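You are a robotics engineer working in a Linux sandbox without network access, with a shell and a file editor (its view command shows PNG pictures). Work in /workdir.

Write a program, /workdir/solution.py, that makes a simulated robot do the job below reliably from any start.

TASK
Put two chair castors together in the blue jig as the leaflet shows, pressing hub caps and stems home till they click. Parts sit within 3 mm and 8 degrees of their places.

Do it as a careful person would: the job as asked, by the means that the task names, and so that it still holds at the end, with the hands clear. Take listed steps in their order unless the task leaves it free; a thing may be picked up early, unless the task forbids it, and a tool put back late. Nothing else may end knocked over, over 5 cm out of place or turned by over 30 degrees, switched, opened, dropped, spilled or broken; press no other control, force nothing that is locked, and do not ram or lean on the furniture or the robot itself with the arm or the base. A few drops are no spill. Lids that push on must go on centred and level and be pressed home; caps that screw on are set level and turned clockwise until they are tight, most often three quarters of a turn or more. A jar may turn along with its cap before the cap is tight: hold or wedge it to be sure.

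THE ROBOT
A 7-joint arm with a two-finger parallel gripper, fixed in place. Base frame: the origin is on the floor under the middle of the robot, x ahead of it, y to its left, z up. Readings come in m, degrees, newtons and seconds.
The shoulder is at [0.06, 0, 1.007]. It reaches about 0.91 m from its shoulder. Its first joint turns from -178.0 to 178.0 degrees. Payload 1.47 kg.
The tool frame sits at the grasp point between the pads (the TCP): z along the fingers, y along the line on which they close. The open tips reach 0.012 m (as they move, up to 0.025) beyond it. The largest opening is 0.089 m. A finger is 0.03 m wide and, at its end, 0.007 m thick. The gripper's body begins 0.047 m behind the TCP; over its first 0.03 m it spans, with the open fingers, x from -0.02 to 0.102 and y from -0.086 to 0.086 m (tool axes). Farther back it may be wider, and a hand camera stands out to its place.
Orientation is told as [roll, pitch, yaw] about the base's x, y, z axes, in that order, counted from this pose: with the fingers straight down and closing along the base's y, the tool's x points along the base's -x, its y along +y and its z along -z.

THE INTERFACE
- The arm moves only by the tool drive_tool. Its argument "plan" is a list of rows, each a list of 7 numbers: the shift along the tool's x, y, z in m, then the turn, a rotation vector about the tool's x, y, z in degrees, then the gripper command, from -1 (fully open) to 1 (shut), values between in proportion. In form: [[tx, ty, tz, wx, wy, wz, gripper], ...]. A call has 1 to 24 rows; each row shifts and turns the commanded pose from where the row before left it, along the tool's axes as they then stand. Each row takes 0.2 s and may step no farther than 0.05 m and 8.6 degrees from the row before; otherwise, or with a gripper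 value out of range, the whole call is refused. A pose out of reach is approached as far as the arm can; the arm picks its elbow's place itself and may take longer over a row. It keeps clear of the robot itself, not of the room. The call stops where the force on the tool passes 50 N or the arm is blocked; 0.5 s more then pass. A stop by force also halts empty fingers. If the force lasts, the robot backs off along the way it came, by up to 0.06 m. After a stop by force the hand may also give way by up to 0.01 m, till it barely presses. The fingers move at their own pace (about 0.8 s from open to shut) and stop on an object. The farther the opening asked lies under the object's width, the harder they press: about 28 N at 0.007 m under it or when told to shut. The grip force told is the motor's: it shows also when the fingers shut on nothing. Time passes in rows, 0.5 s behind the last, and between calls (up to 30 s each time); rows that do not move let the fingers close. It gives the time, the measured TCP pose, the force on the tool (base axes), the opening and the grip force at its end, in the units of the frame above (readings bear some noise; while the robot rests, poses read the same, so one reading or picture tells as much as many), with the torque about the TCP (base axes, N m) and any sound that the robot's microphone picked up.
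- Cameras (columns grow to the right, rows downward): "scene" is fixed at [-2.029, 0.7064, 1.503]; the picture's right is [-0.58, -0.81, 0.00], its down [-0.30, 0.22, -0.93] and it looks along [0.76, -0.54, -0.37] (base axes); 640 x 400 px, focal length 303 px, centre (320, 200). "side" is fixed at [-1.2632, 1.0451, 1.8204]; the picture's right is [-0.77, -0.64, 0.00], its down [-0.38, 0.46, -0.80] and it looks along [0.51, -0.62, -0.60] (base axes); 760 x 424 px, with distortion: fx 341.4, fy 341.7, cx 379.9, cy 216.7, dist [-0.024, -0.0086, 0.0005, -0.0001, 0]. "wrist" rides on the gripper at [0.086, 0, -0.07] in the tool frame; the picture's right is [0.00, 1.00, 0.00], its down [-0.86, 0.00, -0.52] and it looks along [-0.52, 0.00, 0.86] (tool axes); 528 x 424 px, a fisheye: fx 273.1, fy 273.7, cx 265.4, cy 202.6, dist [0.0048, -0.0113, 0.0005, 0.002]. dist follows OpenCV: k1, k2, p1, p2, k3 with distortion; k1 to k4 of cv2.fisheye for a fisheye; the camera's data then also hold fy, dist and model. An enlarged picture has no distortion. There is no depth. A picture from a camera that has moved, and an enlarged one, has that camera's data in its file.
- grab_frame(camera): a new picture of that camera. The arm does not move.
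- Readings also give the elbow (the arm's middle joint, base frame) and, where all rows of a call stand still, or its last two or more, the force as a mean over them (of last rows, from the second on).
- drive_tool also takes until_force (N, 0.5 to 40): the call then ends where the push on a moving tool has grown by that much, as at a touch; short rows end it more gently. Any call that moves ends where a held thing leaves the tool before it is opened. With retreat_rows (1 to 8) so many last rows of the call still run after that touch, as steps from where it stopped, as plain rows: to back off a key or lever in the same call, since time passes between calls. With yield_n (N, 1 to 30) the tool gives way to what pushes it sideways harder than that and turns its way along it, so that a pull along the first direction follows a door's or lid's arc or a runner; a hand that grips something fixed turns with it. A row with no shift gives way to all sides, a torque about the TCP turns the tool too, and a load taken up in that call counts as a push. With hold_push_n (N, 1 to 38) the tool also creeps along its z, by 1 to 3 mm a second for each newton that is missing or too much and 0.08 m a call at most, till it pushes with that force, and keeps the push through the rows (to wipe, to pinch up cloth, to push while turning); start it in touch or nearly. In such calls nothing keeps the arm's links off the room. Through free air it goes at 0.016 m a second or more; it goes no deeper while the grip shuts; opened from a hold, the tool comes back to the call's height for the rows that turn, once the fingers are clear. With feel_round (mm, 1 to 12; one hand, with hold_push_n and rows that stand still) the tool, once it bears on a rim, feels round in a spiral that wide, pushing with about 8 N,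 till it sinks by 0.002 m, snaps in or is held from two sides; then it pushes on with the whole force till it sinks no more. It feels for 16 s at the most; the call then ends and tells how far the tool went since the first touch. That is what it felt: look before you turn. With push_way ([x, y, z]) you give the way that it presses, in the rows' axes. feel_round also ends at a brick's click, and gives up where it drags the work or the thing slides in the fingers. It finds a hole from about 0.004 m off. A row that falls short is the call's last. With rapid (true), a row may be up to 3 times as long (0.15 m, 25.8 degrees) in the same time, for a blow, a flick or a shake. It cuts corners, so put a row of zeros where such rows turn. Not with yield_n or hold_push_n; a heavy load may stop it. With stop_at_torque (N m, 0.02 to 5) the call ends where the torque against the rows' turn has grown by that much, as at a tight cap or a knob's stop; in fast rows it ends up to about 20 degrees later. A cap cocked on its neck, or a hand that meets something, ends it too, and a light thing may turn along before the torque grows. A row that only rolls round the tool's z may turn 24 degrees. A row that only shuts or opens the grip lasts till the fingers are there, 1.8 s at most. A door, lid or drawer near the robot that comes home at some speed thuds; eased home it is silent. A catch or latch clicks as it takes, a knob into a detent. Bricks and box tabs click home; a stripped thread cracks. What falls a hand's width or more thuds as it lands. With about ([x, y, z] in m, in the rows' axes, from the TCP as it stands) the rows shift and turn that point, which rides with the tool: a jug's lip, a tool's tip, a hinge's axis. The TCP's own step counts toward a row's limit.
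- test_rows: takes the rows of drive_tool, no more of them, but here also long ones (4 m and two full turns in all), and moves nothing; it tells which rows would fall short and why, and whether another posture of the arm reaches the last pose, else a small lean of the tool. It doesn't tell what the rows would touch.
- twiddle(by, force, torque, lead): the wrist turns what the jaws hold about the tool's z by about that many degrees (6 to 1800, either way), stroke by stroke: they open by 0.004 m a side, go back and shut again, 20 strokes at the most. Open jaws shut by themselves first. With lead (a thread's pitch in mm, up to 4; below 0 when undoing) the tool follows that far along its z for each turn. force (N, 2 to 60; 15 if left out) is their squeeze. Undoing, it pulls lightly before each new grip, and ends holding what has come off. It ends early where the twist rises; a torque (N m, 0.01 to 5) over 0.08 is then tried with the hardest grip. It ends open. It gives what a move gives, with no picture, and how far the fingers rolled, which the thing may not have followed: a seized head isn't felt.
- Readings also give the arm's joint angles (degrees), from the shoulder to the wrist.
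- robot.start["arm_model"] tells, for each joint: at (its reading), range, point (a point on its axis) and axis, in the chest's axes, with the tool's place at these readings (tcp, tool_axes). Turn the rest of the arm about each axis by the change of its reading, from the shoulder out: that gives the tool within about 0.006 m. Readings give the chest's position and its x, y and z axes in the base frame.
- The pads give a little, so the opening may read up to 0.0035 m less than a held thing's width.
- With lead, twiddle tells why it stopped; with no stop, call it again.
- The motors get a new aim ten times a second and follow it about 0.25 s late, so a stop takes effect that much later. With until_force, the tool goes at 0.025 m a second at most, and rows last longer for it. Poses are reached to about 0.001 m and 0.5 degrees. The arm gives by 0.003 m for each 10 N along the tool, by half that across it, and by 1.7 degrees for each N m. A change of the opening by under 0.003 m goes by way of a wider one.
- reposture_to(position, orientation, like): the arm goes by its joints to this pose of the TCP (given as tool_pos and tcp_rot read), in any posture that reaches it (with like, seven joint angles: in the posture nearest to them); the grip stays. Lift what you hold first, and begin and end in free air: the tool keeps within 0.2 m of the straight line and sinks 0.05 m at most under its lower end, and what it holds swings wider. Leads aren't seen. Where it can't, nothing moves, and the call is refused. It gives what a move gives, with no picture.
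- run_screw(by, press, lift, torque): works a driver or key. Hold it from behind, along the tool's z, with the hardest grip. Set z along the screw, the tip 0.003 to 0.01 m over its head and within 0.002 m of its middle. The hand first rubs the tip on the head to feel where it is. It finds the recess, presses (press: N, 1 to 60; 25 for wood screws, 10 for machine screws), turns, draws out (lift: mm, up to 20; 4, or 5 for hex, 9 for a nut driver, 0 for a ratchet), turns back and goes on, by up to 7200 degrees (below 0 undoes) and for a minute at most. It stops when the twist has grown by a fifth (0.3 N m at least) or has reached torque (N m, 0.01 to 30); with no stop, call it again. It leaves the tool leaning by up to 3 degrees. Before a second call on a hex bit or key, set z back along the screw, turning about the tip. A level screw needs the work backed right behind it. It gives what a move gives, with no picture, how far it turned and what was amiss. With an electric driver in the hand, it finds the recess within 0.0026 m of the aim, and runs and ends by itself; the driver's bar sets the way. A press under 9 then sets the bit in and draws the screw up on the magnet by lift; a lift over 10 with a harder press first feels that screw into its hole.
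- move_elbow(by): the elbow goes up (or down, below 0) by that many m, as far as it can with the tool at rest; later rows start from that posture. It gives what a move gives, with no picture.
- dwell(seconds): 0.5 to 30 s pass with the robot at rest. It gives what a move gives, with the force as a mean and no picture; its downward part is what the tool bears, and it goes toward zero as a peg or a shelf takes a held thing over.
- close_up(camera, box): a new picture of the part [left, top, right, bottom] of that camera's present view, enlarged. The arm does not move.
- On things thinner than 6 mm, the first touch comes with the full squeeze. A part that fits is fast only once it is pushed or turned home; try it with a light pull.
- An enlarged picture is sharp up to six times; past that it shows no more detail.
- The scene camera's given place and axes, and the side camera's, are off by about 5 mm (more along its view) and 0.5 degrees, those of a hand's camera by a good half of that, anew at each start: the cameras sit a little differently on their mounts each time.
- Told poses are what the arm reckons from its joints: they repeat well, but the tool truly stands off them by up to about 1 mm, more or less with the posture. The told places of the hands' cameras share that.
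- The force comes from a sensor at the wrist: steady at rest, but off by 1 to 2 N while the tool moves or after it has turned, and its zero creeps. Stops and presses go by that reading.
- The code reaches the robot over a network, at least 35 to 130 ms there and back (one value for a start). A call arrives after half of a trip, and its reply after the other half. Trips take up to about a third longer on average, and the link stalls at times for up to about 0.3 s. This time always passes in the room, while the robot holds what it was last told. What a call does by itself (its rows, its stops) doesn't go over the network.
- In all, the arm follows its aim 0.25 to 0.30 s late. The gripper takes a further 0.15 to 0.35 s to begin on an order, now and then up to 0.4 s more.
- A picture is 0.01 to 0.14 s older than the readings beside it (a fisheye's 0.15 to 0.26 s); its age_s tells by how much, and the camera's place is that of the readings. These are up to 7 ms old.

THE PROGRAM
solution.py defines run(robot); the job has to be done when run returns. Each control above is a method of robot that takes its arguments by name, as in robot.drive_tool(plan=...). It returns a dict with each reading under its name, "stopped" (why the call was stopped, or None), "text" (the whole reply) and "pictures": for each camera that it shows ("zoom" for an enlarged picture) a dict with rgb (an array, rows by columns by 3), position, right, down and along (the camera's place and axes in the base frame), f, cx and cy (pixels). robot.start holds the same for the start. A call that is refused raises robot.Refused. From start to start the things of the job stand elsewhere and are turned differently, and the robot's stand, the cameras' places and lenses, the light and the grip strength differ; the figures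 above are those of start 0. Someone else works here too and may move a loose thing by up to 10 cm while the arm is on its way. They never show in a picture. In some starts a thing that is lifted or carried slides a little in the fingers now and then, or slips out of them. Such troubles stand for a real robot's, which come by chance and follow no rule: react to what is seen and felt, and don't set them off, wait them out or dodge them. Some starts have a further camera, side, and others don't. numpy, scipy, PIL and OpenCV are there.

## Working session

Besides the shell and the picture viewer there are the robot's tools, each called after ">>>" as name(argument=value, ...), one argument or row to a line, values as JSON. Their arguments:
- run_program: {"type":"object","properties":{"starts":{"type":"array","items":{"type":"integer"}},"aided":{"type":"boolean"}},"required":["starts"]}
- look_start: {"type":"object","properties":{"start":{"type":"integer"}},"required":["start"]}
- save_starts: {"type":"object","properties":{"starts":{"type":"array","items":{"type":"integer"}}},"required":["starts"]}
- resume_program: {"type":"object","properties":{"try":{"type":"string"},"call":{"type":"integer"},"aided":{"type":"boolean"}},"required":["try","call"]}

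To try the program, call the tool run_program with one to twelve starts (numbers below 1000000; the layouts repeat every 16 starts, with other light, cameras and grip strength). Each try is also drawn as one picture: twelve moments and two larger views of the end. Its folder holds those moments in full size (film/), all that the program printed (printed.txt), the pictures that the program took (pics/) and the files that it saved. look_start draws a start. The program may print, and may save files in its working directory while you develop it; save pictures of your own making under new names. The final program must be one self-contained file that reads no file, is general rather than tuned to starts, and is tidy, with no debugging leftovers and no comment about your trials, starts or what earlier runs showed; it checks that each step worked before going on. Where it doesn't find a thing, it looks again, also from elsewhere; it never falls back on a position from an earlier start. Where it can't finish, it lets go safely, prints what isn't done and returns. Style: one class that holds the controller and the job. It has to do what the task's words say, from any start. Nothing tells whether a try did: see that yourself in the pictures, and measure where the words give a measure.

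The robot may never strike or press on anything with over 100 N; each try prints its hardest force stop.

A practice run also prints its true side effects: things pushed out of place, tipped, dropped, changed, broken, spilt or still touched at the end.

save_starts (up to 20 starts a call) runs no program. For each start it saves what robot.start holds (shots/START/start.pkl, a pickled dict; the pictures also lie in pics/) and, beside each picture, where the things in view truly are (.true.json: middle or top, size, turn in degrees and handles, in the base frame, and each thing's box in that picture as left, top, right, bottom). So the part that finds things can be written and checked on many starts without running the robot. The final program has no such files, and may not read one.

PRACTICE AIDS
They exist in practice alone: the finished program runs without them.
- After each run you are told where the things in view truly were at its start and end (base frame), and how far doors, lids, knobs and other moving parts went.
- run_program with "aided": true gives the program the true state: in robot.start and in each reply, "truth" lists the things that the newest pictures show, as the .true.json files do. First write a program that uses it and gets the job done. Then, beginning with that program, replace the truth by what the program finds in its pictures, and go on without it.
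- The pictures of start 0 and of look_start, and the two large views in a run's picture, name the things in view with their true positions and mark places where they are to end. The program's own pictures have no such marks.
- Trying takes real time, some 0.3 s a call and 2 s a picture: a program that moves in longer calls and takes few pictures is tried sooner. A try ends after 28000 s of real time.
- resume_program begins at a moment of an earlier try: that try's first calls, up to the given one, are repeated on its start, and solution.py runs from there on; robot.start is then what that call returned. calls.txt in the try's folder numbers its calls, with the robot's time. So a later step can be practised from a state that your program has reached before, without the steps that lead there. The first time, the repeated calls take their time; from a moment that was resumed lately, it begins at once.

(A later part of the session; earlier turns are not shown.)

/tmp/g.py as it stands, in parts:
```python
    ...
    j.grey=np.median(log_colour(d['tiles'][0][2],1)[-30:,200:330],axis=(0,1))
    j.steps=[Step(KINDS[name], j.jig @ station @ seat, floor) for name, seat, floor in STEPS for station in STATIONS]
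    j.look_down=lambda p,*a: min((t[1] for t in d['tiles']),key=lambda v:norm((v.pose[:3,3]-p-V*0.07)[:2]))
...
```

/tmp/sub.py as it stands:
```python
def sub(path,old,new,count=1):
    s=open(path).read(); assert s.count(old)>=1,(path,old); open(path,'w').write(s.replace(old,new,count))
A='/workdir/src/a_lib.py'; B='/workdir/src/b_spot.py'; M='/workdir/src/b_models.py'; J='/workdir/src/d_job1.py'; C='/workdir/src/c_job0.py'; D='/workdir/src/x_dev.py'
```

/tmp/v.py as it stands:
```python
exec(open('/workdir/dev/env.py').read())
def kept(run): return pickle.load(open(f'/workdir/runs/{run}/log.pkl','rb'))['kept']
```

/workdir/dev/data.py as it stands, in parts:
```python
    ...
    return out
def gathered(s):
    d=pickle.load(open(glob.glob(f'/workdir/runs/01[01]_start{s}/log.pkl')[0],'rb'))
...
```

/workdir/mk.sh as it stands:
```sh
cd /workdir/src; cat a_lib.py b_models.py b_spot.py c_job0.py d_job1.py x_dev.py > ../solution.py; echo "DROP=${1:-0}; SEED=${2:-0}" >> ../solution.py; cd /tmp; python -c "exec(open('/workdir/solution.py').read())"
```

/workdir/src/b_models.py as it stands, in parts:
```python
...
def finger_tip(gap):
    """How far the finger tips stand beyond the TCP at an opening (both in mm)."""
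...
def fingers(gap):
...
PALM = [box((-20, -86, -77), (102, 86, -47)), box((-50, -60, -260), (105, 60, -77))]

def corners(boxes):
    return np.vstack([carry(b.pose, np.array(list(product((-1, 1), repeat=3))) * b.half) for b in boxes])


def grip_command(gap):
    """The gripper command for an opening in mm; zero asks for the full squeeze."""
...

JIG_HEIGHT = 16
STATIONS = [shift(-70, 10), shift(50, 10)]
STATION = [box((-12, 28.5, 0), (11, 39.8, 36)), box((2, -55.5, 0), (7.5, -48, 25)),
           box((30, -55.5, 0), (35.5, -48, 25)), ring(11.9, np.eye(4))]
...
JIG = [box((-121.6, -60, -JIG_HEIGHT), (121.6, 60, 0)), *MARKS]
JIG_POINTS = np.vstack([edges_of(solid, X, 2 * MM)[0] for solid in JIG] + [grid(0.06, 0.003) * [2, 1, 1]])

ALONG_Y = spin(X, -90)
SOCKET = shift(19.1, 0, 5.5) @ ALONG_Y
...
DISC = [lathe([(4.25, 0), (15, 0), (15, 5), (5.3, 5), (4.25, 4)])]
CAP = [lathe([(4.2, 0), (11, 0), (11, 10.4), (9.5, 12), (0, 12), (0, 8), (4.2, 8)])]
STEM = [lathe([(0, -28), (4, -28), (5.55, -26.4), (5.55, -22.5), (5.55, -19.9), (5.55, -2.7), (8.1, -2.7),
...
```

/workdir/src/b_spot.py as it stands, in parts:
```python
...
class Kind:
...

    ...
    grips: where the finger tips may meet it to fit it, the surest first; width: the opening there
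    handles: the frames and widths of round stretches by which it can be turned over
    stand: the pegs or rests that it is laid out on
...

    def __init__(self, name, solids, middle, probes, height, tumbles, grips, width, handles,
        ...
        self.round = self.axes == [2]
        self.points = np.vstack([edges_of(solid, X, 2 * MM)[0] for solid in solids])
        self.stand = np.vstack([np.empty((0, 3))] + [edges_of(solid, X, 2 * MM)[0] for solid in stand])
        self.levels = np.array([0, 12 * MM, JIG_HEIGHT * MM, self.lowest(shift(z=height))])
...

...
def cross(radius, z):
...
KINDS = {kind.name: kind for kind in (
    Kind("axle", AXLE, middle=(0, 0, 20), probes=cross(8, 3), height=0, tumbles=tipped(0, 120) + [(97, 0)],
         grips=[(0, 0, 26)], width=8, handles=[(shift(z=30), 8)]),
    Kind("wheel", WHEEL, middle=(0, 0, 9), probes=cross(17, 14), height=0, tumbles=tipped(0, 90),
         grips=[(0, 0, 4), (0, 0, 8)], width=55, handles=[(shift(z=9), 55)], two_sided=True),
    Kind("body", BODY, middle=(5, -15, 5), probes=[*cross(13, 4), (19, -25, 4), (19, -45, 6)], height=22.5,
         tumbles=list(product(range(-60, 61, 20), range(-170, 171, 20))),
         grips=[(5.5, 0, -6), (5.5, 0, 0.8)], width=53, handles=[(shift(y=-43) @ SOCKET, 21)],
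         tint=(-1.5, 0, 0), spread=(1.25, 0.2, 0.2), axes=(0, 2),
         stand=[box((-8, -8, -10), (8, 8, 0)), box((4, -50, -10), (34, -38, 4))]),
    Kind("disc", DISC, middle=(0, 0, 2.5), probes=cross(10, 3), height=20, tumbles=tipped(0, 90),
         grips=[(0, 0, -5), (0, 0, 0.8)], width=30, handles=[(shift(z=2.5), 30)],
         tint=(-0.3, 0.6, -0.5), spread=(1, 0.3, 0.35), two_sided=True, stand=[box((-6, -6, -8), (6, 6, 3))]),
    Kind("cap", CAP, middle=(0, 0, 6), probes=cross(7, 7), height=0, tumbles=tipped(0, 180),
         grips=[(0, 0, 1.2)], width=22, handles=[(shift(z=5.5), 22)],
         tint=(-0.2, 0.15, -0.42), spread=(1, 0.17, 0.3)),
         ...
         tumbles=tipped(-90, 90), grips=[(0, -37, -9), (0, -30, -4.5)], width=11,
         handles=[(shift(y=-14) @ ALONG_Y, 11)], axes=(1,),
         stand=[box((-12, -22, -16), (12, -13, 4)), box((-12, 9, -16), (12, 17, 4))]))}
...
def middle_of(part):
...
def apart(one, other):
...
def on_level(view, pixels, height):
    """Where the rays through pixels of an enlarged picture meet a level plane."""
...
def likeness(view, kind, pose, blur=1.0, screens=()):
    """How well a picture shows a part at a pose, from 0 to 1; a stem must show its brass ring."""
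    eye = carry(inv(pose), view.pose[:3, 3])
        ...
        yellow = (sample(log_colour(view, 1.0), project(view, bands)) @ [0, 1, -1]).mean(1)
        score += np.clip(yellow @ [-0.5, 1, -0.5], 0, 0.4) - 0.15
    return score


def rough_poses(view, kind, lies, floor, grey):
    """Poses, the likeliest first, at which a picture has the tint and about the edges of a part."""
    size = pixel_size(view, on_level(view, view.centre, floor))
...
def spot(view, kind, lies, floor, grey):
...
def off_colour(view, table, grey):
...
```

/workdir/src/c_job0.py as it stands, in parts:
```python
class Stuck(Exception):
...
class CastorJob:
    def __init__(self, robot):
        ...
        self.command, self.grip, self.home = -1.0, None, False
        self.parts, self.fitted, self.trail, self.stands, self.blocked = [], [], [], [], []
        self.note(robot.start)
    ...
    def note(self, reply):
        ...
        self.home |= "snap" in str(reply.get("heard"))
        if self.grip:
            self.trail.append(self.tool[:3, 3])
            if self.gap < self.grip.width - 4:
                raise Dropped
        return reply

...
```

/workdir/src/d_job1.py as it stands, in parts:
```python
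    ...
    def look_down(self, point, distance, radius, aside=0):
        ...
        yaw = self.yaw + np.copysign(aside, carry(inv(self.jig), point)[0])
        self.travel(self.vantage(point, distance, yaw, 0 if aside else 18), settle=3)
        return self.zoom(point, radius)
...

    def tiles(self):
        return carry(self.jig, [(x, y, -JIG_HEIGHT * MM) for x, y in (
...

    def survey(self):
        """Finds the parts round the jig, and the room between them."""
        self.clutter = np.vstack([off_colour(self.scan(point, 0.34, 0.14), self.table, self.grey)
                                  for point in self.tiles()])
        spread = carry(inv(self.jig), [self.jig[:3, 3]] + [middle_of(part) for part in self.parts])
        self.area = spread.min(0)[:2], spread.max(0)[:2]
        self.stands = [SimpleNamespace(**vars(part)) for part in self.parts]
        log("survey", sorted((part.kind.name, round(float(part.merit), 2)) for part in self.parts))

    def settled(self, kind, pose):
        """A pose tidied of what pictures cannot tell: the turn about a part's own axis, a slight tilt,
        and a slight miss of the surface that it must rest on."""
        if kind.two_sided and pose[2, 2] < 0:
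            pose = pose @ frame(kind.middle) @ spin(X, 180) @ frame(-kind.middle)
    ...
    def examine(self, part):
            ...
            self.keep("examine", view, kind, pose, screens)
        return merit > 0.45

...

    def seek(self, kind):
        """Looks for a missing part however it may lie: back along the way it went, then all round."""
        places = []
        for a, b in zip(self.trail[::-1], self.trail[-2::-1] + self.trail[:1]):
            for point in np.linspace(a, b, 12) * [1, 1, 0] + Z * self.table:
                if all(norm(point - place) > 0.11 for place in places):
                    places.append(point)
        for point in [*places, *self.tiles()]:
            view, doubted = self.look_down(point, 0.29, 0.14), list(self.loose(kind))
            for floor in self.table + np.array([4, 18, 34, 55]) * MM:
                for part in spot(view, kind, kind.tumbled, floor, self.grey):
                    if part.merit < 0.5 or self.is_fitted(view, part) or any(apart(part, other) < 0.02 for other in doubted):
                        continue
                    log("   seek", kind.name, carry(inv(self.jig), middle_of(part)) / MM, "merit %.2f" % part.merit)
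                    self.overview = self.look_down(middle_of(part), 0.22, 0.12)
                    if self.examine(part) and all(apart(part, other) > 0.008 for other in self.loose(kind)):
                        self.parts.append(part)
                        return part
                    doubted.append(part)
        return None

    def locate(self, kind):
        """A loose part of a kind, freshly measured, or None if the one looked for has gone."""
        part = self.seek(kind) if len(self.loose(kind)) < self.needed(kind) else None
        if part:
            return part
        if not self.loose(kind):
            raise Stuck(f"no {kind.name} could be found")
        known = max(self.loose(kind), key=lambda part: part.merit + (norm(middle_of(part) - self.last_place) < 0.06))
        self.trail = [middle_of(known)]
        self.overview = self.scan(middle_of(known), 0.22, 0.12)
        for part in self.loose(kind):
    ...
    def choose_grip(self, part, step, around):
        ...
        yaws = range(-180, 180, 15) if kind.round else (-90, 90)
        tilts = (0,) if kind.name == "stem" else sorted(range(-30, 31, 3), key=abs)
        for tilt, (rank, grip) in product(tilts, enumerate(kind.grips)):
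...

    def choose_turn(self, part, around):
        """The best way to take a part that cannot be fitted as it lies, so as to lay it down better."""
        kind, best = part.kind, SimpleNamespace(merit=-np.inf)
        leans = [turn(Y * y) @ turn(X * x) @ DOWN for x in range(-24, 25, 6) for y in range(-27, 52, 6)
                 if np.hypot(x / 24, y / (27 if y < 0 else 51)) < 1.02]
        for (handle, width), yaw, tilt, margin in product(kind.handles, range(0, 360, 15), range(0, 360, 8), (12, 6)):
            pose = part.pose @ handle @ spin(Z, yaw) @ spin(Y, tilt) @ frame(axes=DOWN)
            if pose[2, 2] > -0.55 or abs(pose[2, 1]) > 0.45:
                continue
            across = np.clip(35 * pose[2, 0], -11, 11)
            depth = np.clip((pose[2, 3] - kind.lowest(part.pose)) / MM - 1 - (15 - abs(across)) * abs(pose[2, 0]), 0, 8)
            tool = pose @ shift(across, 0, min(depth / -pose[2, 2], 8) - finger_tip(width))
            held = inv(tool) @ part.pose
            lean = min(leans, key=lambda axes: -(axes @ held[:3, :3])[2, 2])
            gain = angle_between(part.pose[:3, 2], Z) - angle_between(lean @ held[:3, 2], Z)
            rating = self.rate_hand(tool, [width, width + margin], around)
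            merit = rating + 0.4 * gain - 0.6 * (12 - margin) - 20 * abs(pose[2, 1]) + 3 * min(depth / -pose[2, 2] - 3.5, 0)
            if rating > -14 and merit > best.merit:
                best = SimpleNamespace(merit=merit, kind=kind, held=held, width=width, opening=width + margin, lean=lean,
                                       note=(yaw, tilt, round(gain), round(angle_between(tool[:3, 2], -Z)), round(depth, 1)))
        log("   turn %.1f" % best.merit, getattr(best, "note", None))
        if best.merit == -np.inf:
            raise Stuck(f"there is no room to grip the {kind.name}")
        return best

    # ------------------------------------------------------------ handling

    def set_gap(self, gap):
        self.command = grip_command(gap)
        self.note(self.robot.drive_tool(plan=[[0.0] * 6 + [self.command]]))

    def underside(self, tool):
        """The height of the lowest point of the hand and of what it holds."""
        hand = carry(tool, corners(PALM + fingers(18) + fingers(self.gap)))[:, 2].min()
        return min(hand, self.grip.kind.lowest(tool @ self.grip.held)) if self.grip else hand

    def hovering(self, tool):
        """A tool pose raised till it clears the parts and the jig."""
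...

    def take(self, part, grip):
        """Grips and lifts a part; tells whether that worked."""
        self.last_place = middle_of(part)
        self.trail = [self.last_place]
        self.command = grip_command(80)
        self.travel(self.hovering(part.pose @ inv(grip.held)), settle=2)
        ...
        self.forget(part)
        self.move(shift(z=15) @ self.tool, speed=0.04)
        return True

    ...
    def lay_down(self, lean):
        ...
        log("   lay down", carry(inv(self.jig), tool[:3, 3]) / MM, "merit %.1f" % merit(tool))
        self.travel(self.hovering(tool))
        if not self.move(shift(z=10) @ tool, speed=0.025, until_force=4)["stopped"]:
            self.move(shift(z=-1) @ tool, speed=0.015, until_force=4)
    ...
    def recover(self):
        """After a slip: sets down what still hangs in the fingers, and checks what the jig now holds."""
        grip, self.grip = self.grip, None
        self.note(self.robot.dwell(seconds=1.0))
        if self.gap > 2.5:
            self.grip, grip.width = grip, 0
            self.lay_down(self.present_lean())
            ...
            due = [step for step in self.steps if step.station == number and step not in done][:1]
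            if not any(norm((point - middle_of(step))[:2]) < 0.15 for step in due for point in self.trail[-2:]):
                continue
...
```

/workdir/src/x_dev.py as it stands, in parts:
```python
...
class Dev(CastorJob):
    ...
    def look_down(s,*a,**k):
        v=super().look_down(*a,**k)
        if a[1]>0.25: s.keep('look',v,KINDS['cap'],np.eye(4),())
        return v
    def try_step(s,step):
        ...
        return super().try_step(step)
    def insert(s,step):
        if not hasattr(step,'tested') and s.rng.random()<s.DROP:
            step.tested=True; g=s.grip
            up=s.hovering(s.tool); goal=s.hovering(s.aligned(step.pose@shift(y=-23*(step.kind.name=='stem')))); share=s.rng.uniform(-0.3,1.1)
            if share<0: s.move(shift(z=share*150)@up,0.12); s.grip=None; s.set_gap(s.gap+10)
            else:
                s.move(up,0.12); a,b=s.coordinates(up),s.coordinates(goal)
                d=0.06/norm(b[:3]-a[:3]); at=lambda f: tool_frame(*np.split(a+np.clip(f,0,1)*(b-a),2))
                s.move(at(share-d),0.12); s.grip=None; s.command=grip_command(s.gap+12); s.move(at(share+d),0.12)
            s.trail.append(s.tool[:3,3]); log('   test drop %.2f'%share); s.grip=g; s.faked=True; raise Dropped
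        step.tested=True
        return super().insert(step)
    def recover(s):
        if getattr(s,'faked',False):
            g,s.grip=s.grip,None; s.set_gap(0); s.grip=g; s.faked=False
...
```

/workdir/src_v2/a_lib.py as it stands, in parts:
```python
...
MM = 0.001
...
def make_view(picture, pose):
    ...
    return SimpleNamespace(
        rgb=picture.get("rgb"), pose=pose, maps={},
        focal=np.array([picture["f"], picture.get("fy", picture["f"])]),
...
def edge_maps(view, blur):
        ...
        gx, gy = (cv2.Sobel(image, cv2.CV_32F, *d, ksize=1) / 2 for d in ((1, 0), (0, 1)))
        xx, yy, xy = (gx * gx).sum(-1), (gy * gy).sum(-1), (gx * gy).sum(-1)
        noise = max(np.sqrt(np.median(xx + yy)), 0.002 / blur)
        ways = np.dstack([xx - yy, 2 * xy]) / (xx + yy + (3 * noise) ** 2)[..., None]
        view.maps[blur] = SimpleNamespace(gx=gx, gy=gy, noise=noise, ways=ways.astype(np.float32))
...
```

```bash
cd /workdir && python - <<'E'
exec(open('/tmp/sub.py').read())
def between(path,a,b,new):
    s=open(path).read(); i=s.index(a); j=s.index(b,i); open(path,'w').write(s[:i]+new+s[j:])
open('/tmp/sub.py','a').write('''
def between(path,a,b,new):
    s=open(path).read(); i=s.index(a); j=s.index(b,i); open(path,'w').write(s[:i]+new+s[j:])
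''')
sub(M,"CAP = [lathe([(4.2, 0), (11, 0), (11, 10.4), (9.5, 12), (0, 12), (0, 8), (4.2, 8)])]","CAP = [lathe([(5.3, 0), (11, 0), (11, 10.4), (9.5, 12), (0, 12), (0, 10), (4.2, 10), (4.2, 1.1)])]")
sub(M,'''def corners(boxes):''','''def outline_points(solids, spacing=2):
    return np.vstack([np.empty((0, 3))] + [edges_of(solid, X, spacing * MM)[0] for solid in solids])


PALM_POINTS = np.vstack([outline_points(PALM, 12), grid(1, 0.2) * [0.061, 0.086, 0] + [0.041, 0, -0.047]])


def corners(boxes):''')
sub(M,"np.vstack([edges_of(solid, X, 2 * MM)[0] for solid in JIG] + [grid(0.06, 0.003) * [2, 1, 1]])","np.vstack([outline_points(JIG), grid(0.06, 0.003) * [2, 1, 1]])")
sub(B,"np.vstack([edges_of(solid, X, 2 * MM)[0] for solid in solids])","outline_points(solids)")
sub(B,"np.vstack([np.empty((0, 3))] + [edges_of(solid, X, 2 * MM)[0] for solid in stand])","outline_points(stand)")
sub(B,"stand=[box((-8, -8, -10), (8, 8, 0)), box((4, -50, -10), (34, -38, 4))]","stand=[ring(15, np.eye(4)), ring(4, shift(z=7)), box((10, -52, -10), (28, -34, -4))]")
sub(B,"handles=[(shift(z=30), 8)]","handles=[(shift(z=z), 8) for z in (22, 31, 40, 49)]")
sub(B,"handles=[(shift(y=-43) @ SOCKET, 21)]","handles=[(shift(y=y) @ SOCKET, 21) for y in (-40, -50)]")
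sub(B,"handles=[(shift(y=-14) @ ALONG_Y, 11)]","handles=[(shift(y=y) @ ALONG_Y, 11) for y in (-20, 13)]")
sub(B,"handles=[(shift(z=9), 55)]","handles=[(shift(z=z), 55) for z in (9, 13)]")
sub(B,'''    """How well a picture shows a part at a pose, from 0 to 1; a stem must show its brass ring."""''','''    """How well a picture shows a part at a pose, from 0 to 1.

    A stem must show its brass ring, and a cap its dark bore at the right end."""''')
sub(B,'''0, 0.4) - 0.15
''','''0, 0.4) - 0.15
    if kind.name == "cap" and abs(unit(eye)[2]) > 0.35:
        end = np.array([*cross(8, 0), *cross(2.5, 0)]) + Z * 12 * (eye[2] > 0)
        rim, middle = sample(log_colour(view, 1.0), project(view, carry(pose, end * MM)))[:, 0].reshape(2, 4)
        score -= 0.3 * ((rim.mean() - middle.mean() > 0.2) == (eye[2] > 0))
''')
# change masks
sub(A,"rgb=picture.get(\"rgb\"), pose=pose, maps={},","rgb=picture.get(\"rgb\"), pose=pose, maps={}, mask=1.0,")
sub(A,'''        xx, yy, xy = (gx * gx).sum(-1), (gy * gy).sum(-1), (gx * gy).sum(-1)
        noise = max(np.sqrt(np.median(xx + yy)), 0.002 / blur)
''','''        noise = max(np.median(np.sqrt((gx * gx + gy * gy).sum(-1))), 0.002 / blur)
        gx, gy = gx * view.mask, gy * view.mask
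        xx, yy, xy = (gx * gx).sum(-1), (gy * gy).sum(-1), (gx * gy).sum(-1)
''')
open(B,'a').write('''

def changes(view, earlier, table):
    """A mask of where a picture differs from an earlier one, taken from nearly the same place."""
    pixels = np.mgrid[:view.rgb.shape[1], :view.rgb.shape[0]].T * 1.0
    there = project(earlier, on_level(view, pixels, table + 0.01))
    now, before = log_colour(view, 1.5), sample(log_colour(earlier, 1.5), there)
    drift = cv2.medianBlur(np.uint8(np.clip((now - before)[::8, ::8] * 100 + 128, 0, 255)), 31)
    now -= (cv2.resize(np.float32(drift), now.shape[1::-1]) - 128) / 100
    near = np.ones((7, 7))
    excess = np.maximum(now - cv2.dilate(before, near), cv2.erode(before, near) - now)
    changed = ((excess > [0.08, 0.06, 0.06]).any(-1) & in_picture(earlier, there, 5)).astype(np.uint8)
    changed = cv2.dilate(cv2.morphologyEx(changed, cv2.MORPH_OPEN, np.ones((3, 3))), np.ones((21, 21)))
    return np.float32(changed)[..., None]
''')
sub(C,"self.parts, self.fitted, self.trail, self.stands, self.blocked = [], [], [], [], []","""self.parts, self.fitted, self.stands, self.blocked, self.tiles = [], [], [], [], []
        self.clutter, self.area = np.empty((0, 3)), np.array([[-0.3, -0.2], [0.3, 0.06]])""")
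sub(C,'''        if self.grip:
            self.trail.append(self.tool[:3, 3])
            if self.gap < self.grip.width - 4:
                raise Dropped
''','''        if self.grip and self.gap < self.grip.width - 4:
            raise Dropped
''')
between(J,"    def tiles(self):","    def settled(",'''    def survey(self):
        """Finds the parts round the jig, and what else lies between them."""
        for x, y in ((-0.1, 0.01), (-0.3, 0.01), (-0.3, -0.17), (-0.1, -0.17),
                     (0.1, -0.17), (0.3, -0.17), (0.3, 0.01), (0.1, 0.01)):
            point = carry(self.jig, (x, y, -JIG_HEIGHT * MM))
            self.tiles.append((point, self.scan(point, 0.34, 0.14)))
        self.clutter = np.vstack([off_colour(view, self.table, self.grey) for _, view in self.tiles])
        spread = carry(inv(self.jig), [*carry(self.jig, corners(JIG[:1])), *map(middle_of, self.parts)])
        self.area = np.array([spread.min(0)[:2], spread.max(0)[:2]])
        self.stands = [SimpleNamespace(**vars(part)) for part in self.parts]
        log("survey", " ".join(sorted("%s%.2f" % (part.kind.name[0], part.merit) for part in self.parts)))

''')
between(J,"    def seek(self, kind):","    def locate(",'''    def seek(self, kind):
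        """Looks for a missing part, however it may lie: first among what has changed since the survey,
        then everywhere and from another side."""
        tiles, doubted = sorted(self.tiles, key=lambda tile: norm(tile[0] - self.last_place)), self.loose(kind)
        for aside, (point, earlier) in product((0, 40), tiles):
            view = self.look_down(point, 0.34, 0.14, aside)
            if not aside:
                view.mask = changes(view, earlier, self.table)
            self.keep("seek", view, kind, np.eye(4), ())
            sightings = [part for floor in ([8] if aside else [4, 22, 45])
                         for part in spot(view, kind, kind.tumbled, self.table + floor * MM, self.grey)
                         if part.merit > (0.6 if aside else 0.45) and not self.is_fitted(view, part)]
            for _ in range(2):
                sightings = [part for part in sightings if all(apart(part, other) > 0.02 for other in doubted)]
                if not sightings:
                    break
                part = max(sightings, key=lambda part: part.merit)
                doubted.append(SimpleNamespace(**vars(part)))
                log("   seek", kind.name, aside, carry(inv(self.jig), middle_of(part)) / MM, "merit %.2f" % part.merit)
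                self.overview = self.look_down(middle_of(part), 0.22, 0.12)
                if self.examine(part) and all(norm(middle_of(part) - middle_of(other)) > 8 * MM
                                              for other in self.loose(kind) + self.fitted if other.kind is kind):
                    self.parts.append(part)
                    return part
        return None

''')
sub(J,"        self.trail = [middle_of(known)]\n","        self.last_place = middle_of(known)\n")
sub(J,"        self.trail = [self.last_place]\n","")
sub(J,"return merit > 0.45","return merit > 0.55")
sub(J,'''        self.travel(self.vantage(point, distance, yaw, 0 if aside else 18), settle=3)''','''        self.travel(self.hovering(self.vantage(point, distance, yaw, 0 if aside else 18)), settle=3)''')
sub(J,'''tilts = (0,) if kind.name == "stem" else sorted(range(-30, 31, 3), key=abs)''','''tilts = [tilt for tilt in sorted(range(-30, 31, 3), key=abs) if kind.name != "stem" or abs(tilt) < 10]''')
between(J,"    def choose_turn(","    # ------------------------------------------------------------ handling",'''    def choose_turn(self, part, around):
        """The best way to take a part that cannot be fitted as it lies, so as to lay it down better."""
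        kind, options = part.kind, []
        leans = np.array([turn(Y * y) @ turn(X * x) @ DOWN for x in range(-24, 25, 6) for y in range(-27, 52, 3)
                          if np.hypot(x / 24, y / (27 if y < 0 else 51)) < 1.02])
        for (handle, width), yaw, tilt in product(kind.handles, range(0, 360, 15), range(0, 360, 8)):
            pose = part.pose @ handle @ spin(Z, yaw) @ spin(Y, tilt) @ frame(axes=DOWN)
            if pose[2, 2] > -0.55 or abs(pose[2, 1]) > 0.45:
                continue
            upward = pose[:3, :3].T @ part.pose[:3, 2]
            lean = leans[(leans[:, 2] @ upward).argmax()]
            gain = angle_between(part.pose[:3, 2], Z) - angle_between(lean @ upward, Z)
            for across, depth, margin in product({np.clip(35 * pose[2, 0], -11, 11), 11, -11}, (8, 5, 3, 1.5), (12, 6)):
                tool = pose @ shift(across, 0, depth - finger_tip(width))
                merit = 0.4 * gain - 0.6 * (12 - margin) - 20 * abs(pose[2, 1]) - 14 / depth - 0.1 * abs(across)
                options.append(SimpleNamespace(merit=merit, kind=kind, tool=tool, width=width, opening=width + margin,
                                               lean=lean, note=(yaw, tilt, round(gain), round(angle_between(tool[:3, 2], -Z)), depth, round(across), margin)))
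        best, best_merit = None, -np.inf
        for grip in sorted(options, key=lambda grip: -grip.merit):
            if grip.merit + 5 < best_merit:
                break
            grip.held = inv(grip.tool) @ part.pose
            if (carry(grip.tool, corners(fingers(grip.width)[::3]))[:, 2].min() < self.table
                    or distance(fingers(grip.width + 1), carry(grip.held, kind.points[::3])).min() < 0):
                continue
            rating = self.rate_hand(grip.tool, [grip.width, grip.opening], around)
            if rating > -14 and grip.merit + rating > best_merit:
                best, best_merit = grip, grip.merit + rating
        log("   turn %.1f" % best_merit, getattr(best, "note", None))
        if best is None:
            raise Stuck(f"there is no room to grip the {kind.name}")
        return best

''')
between(J,"    def hovering(self, tool):","    def take(",'''    def relief(self):
        """A map of how high things stand round the jig, in its frame and widened by a margin.
        Beyond the area where the parts were laid out, anything may be tall."""
        x, y = np.meshgrid(*[np.arange(-150, 151) * CELL] * 2)
        beside = (x < self.area[0, 0] - 0.06) | (x > self.area[1, 0] + 0.06)
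        heights = np.maximum(0.16 * beside, np.clip(2 * (y - self.area[1, 1] - 0.06), 0, 0.27)) - JIG_HEIGHT * MM
        points = carry(inv(self.jig), np.vstack([self.obstacles(), self.clutter]))
        cells = np.clip(np.round(points[:, :2] / CELL).astype(int) + 150, 0, 300)
        np.maximum.at(heights, (cells[:, 1], cells[:, 0]), points[:, 2])
        return cv2.dilate(np.float32(heights), cv2.getStructuringElement(cv2.MORPH_ELLIPSE, (7, 7)))

    def safe_height(self, tool, relief):
        """The lowest that the TCP may pass at a pose. A held part is carried low, lest it fall far."""
        hand = np.vstack([PALM_POINTS, outline_points(fingers(self.gap) + fingers(44.4 * (1 - self.command)), 8)])
        loads = [(hand, 7)] + ([(carry(self.grip.held, self.grip.kind.points), 12)] if self.grip else [])
        rises = [] if self.grip else [self.table + 0.088 - self.underside(tool)]
        for points, margin in loads:
            points = carry(inv(self.jig) @ tool, points)
            rises.append((sample(relief, points[:, :2] / CELL + 150) + margin * MM - points[:, 2]).max())
        return tool[2, 3] + max(rises)

    def hovering(self, tool):
        """A tool pose, raised if need be till it clears all that stands there."""
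        return frame(Z * max(0, self.safe_height(tool, self.relief()) - tool[2, 3])) @ tool

    def travel(self, goal, settle=0):
        """Goes up as far as the way needs, over, and down to a pose."""
        start, end, relief = self.coordinates(self.tool), self.coordinates(goal), self.relief()
        way = np.linspace(start, end, 2 + int(norm(end[:2] - start[:2]) / 0.01 + norm(end[3:] - start[3:]) / 5))
        needed = np.maximum.accumulate([self.safe_height(tool_frame(*np.split(at, 2)), relief) for at in way])
        top, speed, height = max(needed[-1], start[2], end[2]), 0.1 if self.grip else 0.2, -np.inf
        for at, need in zip(way, np.r_[needed[1:], top]):
            if need > height:
                if height > -np.inf:
                    self.move(tool_frame(np.r_[at[:2], height], at[3:]), speed)
                height = max(needed[needed < need + 0.015].max(), start[2])
                height = height if self.grip and height < top - 0.012 else top
                self.move(tool_frame(np.r_[at[:2], height], at[3:]), speed)
        self.move(tool_frame(np.r_[end[:2], height], end[3:]), speed)
        self.move(goal, speed, settle)

''')
sub(M,"JIG_HEIGHT = 16\n","JIG_HEIGHT = 16\nCELL = 4 * MM  # of the map of what stands round the jig\n")
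sub(J,"        self.move(shift(z=15) @ self.tool, speed=0.04)\n","        self.move(shift(z=12) @ self.tool, speed=0.04)\n")
sub(J,"if not any(norm((point - middle_of(step))[:2]) < 0.15 for step in due for point in self.trail[-2:]):","if not due or norm((self.last_place - middle_of(due[0]))[:2]) > 0.1:")
sub(J,'''        grip, self.grip = self.grip, None
        self.note(self.robot.dwell(seconds=1.0))
''','''        grip, self.grip = self.grip, None
        self.last_place = carry(self.tool @ grip.held, grip.kind.middle)
        self.note(self.robot.dwell(seconds=1.0))
''')
sub(J,"        self.travel(self.hovering(tool))\n        if not self.move(shift(z=10)","        self.last_place = carry(tool @ grip.held, grip.kind.middle)\n        self.travel(self.hovering(tool))\n        if not self.move(shift(z=10)")
between(D,"    def insert(s,step):","    def recover(s):",'''    def insert(s,step):
        if not hasattr(step,'tested') and s.rng.random()<s.DROP:
            step.tested=True; g=s.grip; segs=[]; t0=s.tool
            def rec(goal,speed=0.2,settle=0,**k): segs.append((goal,speed))
            s.move=rec; s.travel(s.hovering(s.aligned(frame(step.out*(step.depth+5)*MM)@step.pose))); del s.move
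            P=[t0]+[q for q,_ in segs]; L=np.array([norm((a-b)[:3,3]) for a,b in zip(P,P[1:])]); share=s.rng.uniform(0,1)**1.5*1.05; d=min(share,0.999)*L.sum()
            for (q,sp),l in zip(segs,L):
                if d>l: s.move(q,sp); d-=l; continue
                a,b=s.coordinates(s.tool),s.coordinates(q); at=lambda f: tool_frame(*np.split(a+np.clip(f,0,1)*(b-a),2))
                s.move(at((d-0.03)/l),sp); s.grip=None; s.command=grip_command(s.gap+6); s.move(at((d+0.05)/l),sp,settle=2); break
            log('   test drop %.2f'%share,[round(float(q[2,3]-t0[2,3])*1000+12) for q,_ in segs]); s.grip=g; s.faked=True; raise Dropped
        step.tested=True
        return super().insert(step)
''')
sub(D,"        if a[1]>0.25: s.keep('look',v,KINDS['cap'],np.eye(4),())\n","        if a[1]>0.25 and not s.stands: s.keep('look',v,KINDS['cap'],np.eye(4),())\n")
E
bash mk.sh 0.5 1 && sed -i 's/Step(KINDS\[name\], j.jig @ station @ seat, floor) for name, seat, floor in STEPS for station in STATIONS/Step(j.jig,n,*row) for row in STEPS for n in (0,1)/' /tmp/g.py && sed -i 's/^def gathered(s):/def gathered(s):\n    d=_gathered(s)\n    for t in d["tiles"]: t[1].mask=t[2].mask=1.0\n    return d\ndef _gathered(s):/' dev/data.py && cat > /tmp/4.py <<'E'
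exec(open('/tmp/v.py').read())
for run,name in (('015_start2','axle'),('015_start9','axle'),('015_start8','cap'),('015_start8','body'),('015_start9','wheel')):
    d=pickle.load(open(f'/workdir/runs/{run}/log.pkl','rb')); K=d['kept']
    for k in K: k[1].mask=1.0
    E=[k for k in K if k[0]=='examine' and k[2]==name][::2]
    for t,v,k,p,tool,gap,n in E[-3:]:
        st=[x for x in d['states'] if x[0]<n][-1]
        j=CastorJob(SimpleNamespace(start=pickle.load(open(f'shots/{run[9:]}/start.pkl','rb')))); j.jig=st[1]; j.grey=st[3]; j.table=j.jig[2,3]-0.016; j.yaw=heading(j.jig[:3,0])-90
        j.parts=[SimpleNamespace(kind=KINDS[a],pose=b,merit=c) for a,b,c in st[4]]; j.fitted=[SimpleNamespace(kind=KINDS[a],pose=b) for a,b in st[5]]
        part=SimpleNamespace(kind=KINDS[k],pose=j.settled(KINDS[k],p)); j.parts=[q for q in j.parts if apart(q,part)>0.01]; j.overview=v
        print(run,k,n,'tilt %.0f like %.2f'%(angle_between(p[:3,2],Z),likeness(v,part.kind,p)),end=''); t0=time.time()
        try: j.choose_turn(part,j.surroundings(part))
        except Stuck: pass
        print('   %.1fs'%(time.time()-t0))
E
python /tmp/4.py
```

```text
015_start2 axle 79 tilt 71 like 0.81   turn 24.4 (270, 56, 66, 15, 5, -11, 12)
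   0.9s
015_start9 axle 77 tilt 77 like 0.75   turn 25.9 (270, 64, 64, 13, 8, -11, 12)
   1.1s
015_start8 cap 1350 tilt 179 like 0.89   turn 25.9 (135, 152, 78, 29, 3, -11, 12)
   1.5s
015_start8 cap 1377 tilt 0 like 0.94   turn 0.7 (270, 0, 0, 0, 5, 0, 12)
   0.5s
015_start8 cap 1397 tilt 0 like 0.93   turn 0.7 (270, 0, 0, 0, 5, 0, 12)
   0.5s
015_start8 body 1017 tilt 9 like 0.70   turn -inf None
   3.8s
015_start9 wheel 431 tilt 30 like 0.76   turn 11.8 (270, 32, 29, 2, 8, 1, 12)
   1.3s
```

```bash
cd /workdir && python - <<'E'
exec(open('/tmp/sub.py').read())
sub(B,"handles=[(shift(z=z), 8) for","handles=[(shift(z=z), 8, 15) for")
sub(B,"handles=[(shift(y=y) @ SOCKET, 21) for y in (-40, -50)]","handles=[(shift(y=y) @ SOCKET, 21, 15) for y in (-40, -50)] + [(shift(5.5, 0, 3) @ spin(Z, 90), 53, 180)]")
sub(B,"ALONG_Y, 11) for","ALONG_Y, 11, 15) for")
sub(B,"(shift(z=z), 55) for","(shift(z=z), 55, 15) for")
sub(B,"(shift(z=2.5), 30)","(shift(z=2.5), 30, 15)")
sub(B,"(shift(z=5.5), 22)","(shift(z=5.5), 22, 15)")
sub(B,"handles: the frames and widths of round stretches by which it can be turned over","handles: where it can be taken to turn it over: a frame, the width there, and the steps to try about its z")
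sub(J,"        for (handle, width), yaw, tilt in product(kind.handles, range(0, 360, 15), range(0, 360, 8)):\n","        handles = [(handle, width, yaw) for handle, width, pace in kind.handles for yaw in range(0, 360, pace)]\n        for (handle, width, yaw), tilt in product(handles, range(0, 360, 8)):\n")
E
python /tmp/4.py | grep body; bash mk.sh 0.5 1; cat > /tmp/L.sh <<'E'
# brief log: only steps with trouble
for r in "$@"; do echo == $r; python3 - $r <<'P'
import sys,re
L=open(f'/workdir/runs/{sys.argv[1]}/log.txt').read().split('\n')
blocks=[];cur=None
for l in L:
    if re.match(r'^(axle|wheel|body|disc|cap|stem) 1 ',l): cur=[l]; blocks.append(cur)
    elif cur is not None: cur.append(l)
for b in blocks:
    t='\n'.join(b)
    if re.search(r'^\w+ 2 t|DROPPED|Traceback|  !',t,re.M) or t.count('insert')>1 or t.count('inspect')>2:
        out=[]
        for l in b:
            if re.match(r'  File|    [a-z~ ]|  call|   (confirm|press|DROPPED)',l) and '!' not in l or not l: continue
            m=re.match(r'   inspect (\d+).* (\S+)$',l)
            if m and float(m[2])<0.5: continue
            if l.startswith('   hold') and float(l.split('q ')[1].split()[0])>0.55: continue
            l=re.sub(r'\s+',' ',l); l=re.sub(r'(\d)\.\d?(?=[ \]])',r'\1',l); l=re.sub(r'take: miss (\[.*?\]) (gap \S+).*',r'take\1 \2',l); l=re.sub(r'(insert: left \S+ of \S+) \[.*?\]',r'\1',l)
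            out.append(('\n' if l[0]!=' ' else ';')+l[:110])
        print(''.join(out)[:2500],end='')
print()
P
done
E
```

```text
015_start8 body 1017 tilt 9 like 0.70   turn -3.2 (180, 24, 9, 30, 8, 11, 12)
```

>>> run_program(
  starts=[2,4,9,10],
)

```text
start 2: the program ran to its end; ended at 2362 s after 1335 calls; force stops 0; side effects: none; picture: runs/016_start2/film.png
truly, at the start (base frame, m): castor axle middle [0.231, 0.708, 0.759], turned 75.0 degrees; grey castor wheel middle [0.06, 0.552, 0.739], turned -45.0 degrees; grey castor wheel middle [-0.02, 0.585, 0.739], turned -148.0 degrees; castor body middle [0.107, 0.656, 0.757], turned -18.0 degrees; brake disc middle [0.121, 0.453, 0.752], turned -42.0 degrees; castor axle middle [0.244, 0.467, 0.759], turned -60.0 degrees; grey castor wheel middle [0.343, 0.224, 0.739], turned 7.0 degrees; grey castor wheel middle [0.444, 0.302, 0.739], turned -120.0 degrees; castor body middle [0.464, 0.434, 0.757], turned -43.0 degrees; brake disc middle [0.214, 0.371, 0.752], turned -42.0 degrees; hub cap middle [0.365, 0.363, 0.736], turned -46.0 degrees; castor stem middle [0.1, 0.494, 0.758], turned -42.0 degrees; hub cap middle [0.315, 0.4, 0.736], turned 167.0 degrees; castor stem middle [0.256, 0.354, 0.758], turned -42.0 degrees; castor parts board middle [0.178, 0.424, 0.743], turned -42.0 degrees; body rest middle [0.468, 0.438, 0.745], turned -43.0 degrees
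truly, at the end (base frame, m): castor axle middle [0.345, 0.515, 0.771], turned -37.0 degrees; grey castor wheel middle [0.345, 0.515, 0.784], turned -50.0 degrees; grey castor wheel middle [0.26, 0.6, 0.784], turned -146.0 degrees; castor body middle [0.251, 0.583, 0.769], turned -45.0 degrees; brake disc middle [0.345, 0.514, 0.772], turned 0.0 degrees; castor axle middle [0.26, 0.6, 0.771], turned -72.0 degrees; grey castor wheel middle [0.345, 0.515, 0.755], turned -72.0 degrees; grey castor wheel middle [0.26, 0.6, 0.755], turned -121.0 degrees; castor body middle [0.335, 0.498, 0.769], turned -46.0 degrees; brake disc middle [0.26, 0.6, 0.772], turned 61.0 degrees; hub cap middle [0.386, 0.433, 0.736], turned -129.0 degrees; castor stem middle [0.1, 0.494, 0.758], turned -42.0 degrees; hub cap middle [0.26, 0.6, 0.799], turned 172.0 degrees; castor stem middle [0.256, 0.354, 0.758], turned -42.0 degrees; body rest middle [0.467, 0.438, 0.745], turned -43.0 degrees; castor parts board middle [0.178, 0.424, 0.743], turned -42.0 degrees
FAILED Stuck('there is no room to grip the cap') [2, 4, 1, 3, 2, 1, 2, 2, 2, 2, 4, 9, 0, 0]

start 4: the program ran to its end; ended at 266 s after 133 calls; force stops 0; side effects: castor axle0 on the floor; picture: runs/016_start4/film.png
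truly, at the start (base frame, m): castor axle middle [0.13, 0.32, 0.759], turned -118.0 degrees; grey castor wheel middle [0.095, 0.446, 0.739], turned -45.0 degrees; grey castor wheel middle [0.021, 0.507, 0.739], turned -43.0 degrees; castor body middle [0.136, 0.549, 0.757], turned -39.0 degrees; brake disc middle [0.166, 0.353, 0.752], turned -45.0 degrees; castor axle middle [0.035, 0.427, 0.759], turned 164.0 degrees; grey castor wheel middle [0.34, 0.177, 0.739], turned -48.0 degrees; grey castor wheel middle [0.397, 0.115, 0.739], turned 164.0 degrees; castor body middle [0.447, 0.241, 0.757], turned -40.0 degrees; brake disc middle [0.254, 0.265, 0.752], turned -45.0 degrees; hub cap middle [0.287, 0.359, 0.736], turned -128.0 degrees; castor stem middle [0.147, 0.395, 0.758], turned -45.0 degrees; hub cap middle [0.172, 0.467, 0.736], turned 136.0 degrees; castor stem middle [0.296, 0.246, 0.758], turned -45.0 degrees; body rest middle [0.139, 0.554, 0.745], turned -39.0 degrees; phone middle [0.059, 0.697, 0.812], turned 45.0 degrees
truly, at the end (base frame, m): grey castor wheel middle [0.095, 0.446, 0.739], turned -45.0 degrees; grey castor wheel middle [0.021, 0.507, 0.739], turned -43.0 degrees; castor body middle [0.136, 0.549, 0.757], turned -39.0 degrees; brake disc middle [0.166, 0.353, 0.752], turned -45.0 degrees; castor axle middle [0.296, 0.493, 0.771], turned 162.0 degrees; grey castor wheel middle [0.34, 0.177, 0.739], turned -48.0 degrees; grey castor wheel middle [0.397, 0.115, 0.739], turned 164.0 degrees; castor body middle [0.447, 0.241, 0.757], turned -40.0 degrees; brake disc middle [0.254, 0.265, 0.752], turned -45.0 degrees; hub cap middle [0.287, 0.359, 0.736], turned -128.0 degrees; castor stem middle [0.147, 0.395, 0.758], turned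 -45.0 degrees; hub cap middle [0.172, 0.467, 0.736], turned 136.0 degrees; castor stem middle [0.296, 0.246, 0.758], turned -45.0 degrees; body rest middle [0.45, 0.245, 0.745], turned -40.0 degrees; cable box middle [0.58, 0.16, 0.739], turned -45.0 degrees; wipes middle [0.677, 0.154, 0.738], turned -45.0 degrees
FAILED Stuck('no axle could be found') [1, 2, 0, 0, 0, 0, 0, 0, 0, 0, 0, 0, 0, 0]

start 9: the program ran to its end; ended at 1499 s after 752 calls; force stops 0; side effects: none; picture: runs/016_start9/film.png
truly, at the start (base frame, m): castor axle middle [0.052, 0.608, 0.759], turned 125.0 degrees; grey castor wheel middle [0.117, 0.571, 0.739], turned -35.0 degrees; grey castor wheel middle [0.028, 0.538, 0.739], turned -61.0 degrees; castor body middle [0.183, 0.675, 0.757], turned -34.0 degrees; brake disc middle [0.166, 0.424, 0.752], turned -45.0 degrees; castor axle middle [0.262, 0.264, 0.759], turned 127.0 degrees; grey castor wheel middle [0.37, 0.293, 0.739], turned -41.0 degrees; grey castor wheel middle [0.45, 0.234, 0.739], turned 133.0 degrees; castor body middle [0.498, 0.374, 0.757], turned -66.0 degrees; brake disc middle [0.254, 0.336, 0.752], turned -45.0 degrees; hub cap middle [0.192, 0.518, 0.736], turned -180.0 degrees; castor stem middle [0.147, 0.465, 0.758], turned -45.0 degrees; hub cap middle [0.354, 0.183, 0.736], turned 177.0 degrees; castor stem middle [0.296, 0.317, 0.758], turned -45.0 degrees; stylus box middle [0.488, 0.139, 0.738], turned -45.0 degrees; battery middle [0.532, 0.08, 0.739], turned -45.0 degrees
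truly, at the end (base frame, m): castor axle middle [0.381, 0.479, 0.771], turned -82.0 degrees; grey castor wheel middle [0.296, 0.564, 0.784], turned -34.0 degrees; grey castor wheel middle [0.381, 0.479, 0.784], turned 25.0 degrees; castor body middle [0.287, 0.548, 0.77], turned -45.0 degrees; grey castor wheel middle [0.381, 0.479, 0.755], turned -41.0 degrees; grey castor wheel middle [0.296, 0.565, 0.755], turned 117.0 degrees; castor body middle [0.372, 0.462, 0.769], turned -45.0 degrees; hub cap middle [0.381, 0.479, 0.799], turned 179.0 degrees; hub cap middle [0.296, 0.565, 0.799], turned 178.0 degrees; castor stem middle [0.265, 0.507, 0.769], turned -45.0 degrees; body rest middle [0.185, 0.68, 0.745], turned -34.0 degrees; phone middle [0.054, 0.768, 0.812], turned 42.0 degrees; display tablet middle [0.019, 0.806, 0.811], turned 42.0 degrees; device block middle [0.038, 0.785, 0.745], turned -48.0 degrees; leaflet middle [0.542, 0.628, 0.863], turned -46.0 degrees; castor parts board middle [0.221, 0.391, 0.743], turned -45.0 degrees
FAILED Stuck('no stem could be found') [1, 3, 2, 1, 1, 1, 2, 1, 1, 2, 1, 1, 3, 1]

start 10: the program ran to its end; ended at 1559 s after 849 calls; force stops 0; side effects: none; picture: runs/016_start10/film.png
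truly, at the start (base frame, m): castor axle middle [0.185, 0.696, 0.759], turned 106.0 degrees; grey castor wheel middle [0.124, 0.476, 0.739], turned -24.0 degrees; grey castor wheel middle [0.134, 0.593, 0.739], turned -18.0 degrees; castor body middle [0.28, 0.675, 0.757], turned -44.0 degrees; brake disc middle [0.237, 0.424, 0.752], turned -45.0 degrees; castor axle middle [0.334, 0.231, 0.759], turned -76.0 degrees; grey castor wheel middle [0.442, 0.29, 0.739], turned -133.0 degrees; grey castor wheel middle [0.5, 0.242, 0.739], turned 54.0 degrees; castor body middle [0.561, 0.371, 0.757], turned -56.0 degrees; brake disc middle [0.325, 0.336, 0.752], turned -45.0 degrees; hub cap middle [0.206, 0.616, 0.736], turned 55.0 degrees; castor stem middle [0.218, 0.465, 0.758], turned -45.0 degrees; hub cap middle [0.206, 0.384, 0.736], turned 57.0 degrees; castor stem middle [0.366, 0.317, 0.758], turned -45.0 degrees; castor parts board middle [0.292, 0.391, 0.743], turned -45.0 degrees; body rest middle [0.283, 0.679, 0.745], turned -44.0 degrees
truly, at the end (base frame, m): grey castor wheel middle [0.366, 0.565, 0.784], turned -25.0 degrees; grey castor wheel middle [0.451, 0.48, 0.784], turned -15.0 degrees; castor body middle [0.442, 0.463, 0.77], turned -45.0 degrees; grey castor wheel middle [0.452, 0.48, 0.755], turned -135.0 degrees; grey castor wheel middle [0.366, 0.565, 0.755], turned 9.0 degrees; castor body middle [0.358, 0.548, 0.77], turned -45.0 degrees; hub cap middle [0.451, 0.48, 0.799], turned 52.0 degrees; castor stem middle [0.42, 0.422, 0.769], turned -40.0 degrees; hub cap middle [0.367, 0.565, 0.799], turned -43.0 degrees; castor stem middle [0.336, 0.507, 0.769], turned -45.0 degrees; castor parts board middle [0.292, 0.391, 0.743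], turned -45.0 degrees; body rest middle [0.565, 0.374, 0.745], turned -56.0 degrees; stylus box middle [0.559, 0.139, 0.738], turned -45.0 degrees; cable box middle [0.651, 0.231, 0.739], turned -45.0 degrees; body rest middle [0.283, 0.679, 0.745], turned -44.0 degrees; leaflet middle [0.615, 0.666, 0.863], turned -51.0 degrees
done [1, 2, 1, 1, 1, 3, 1, 2, 1, 1, 5, 2, 2, 2]
```

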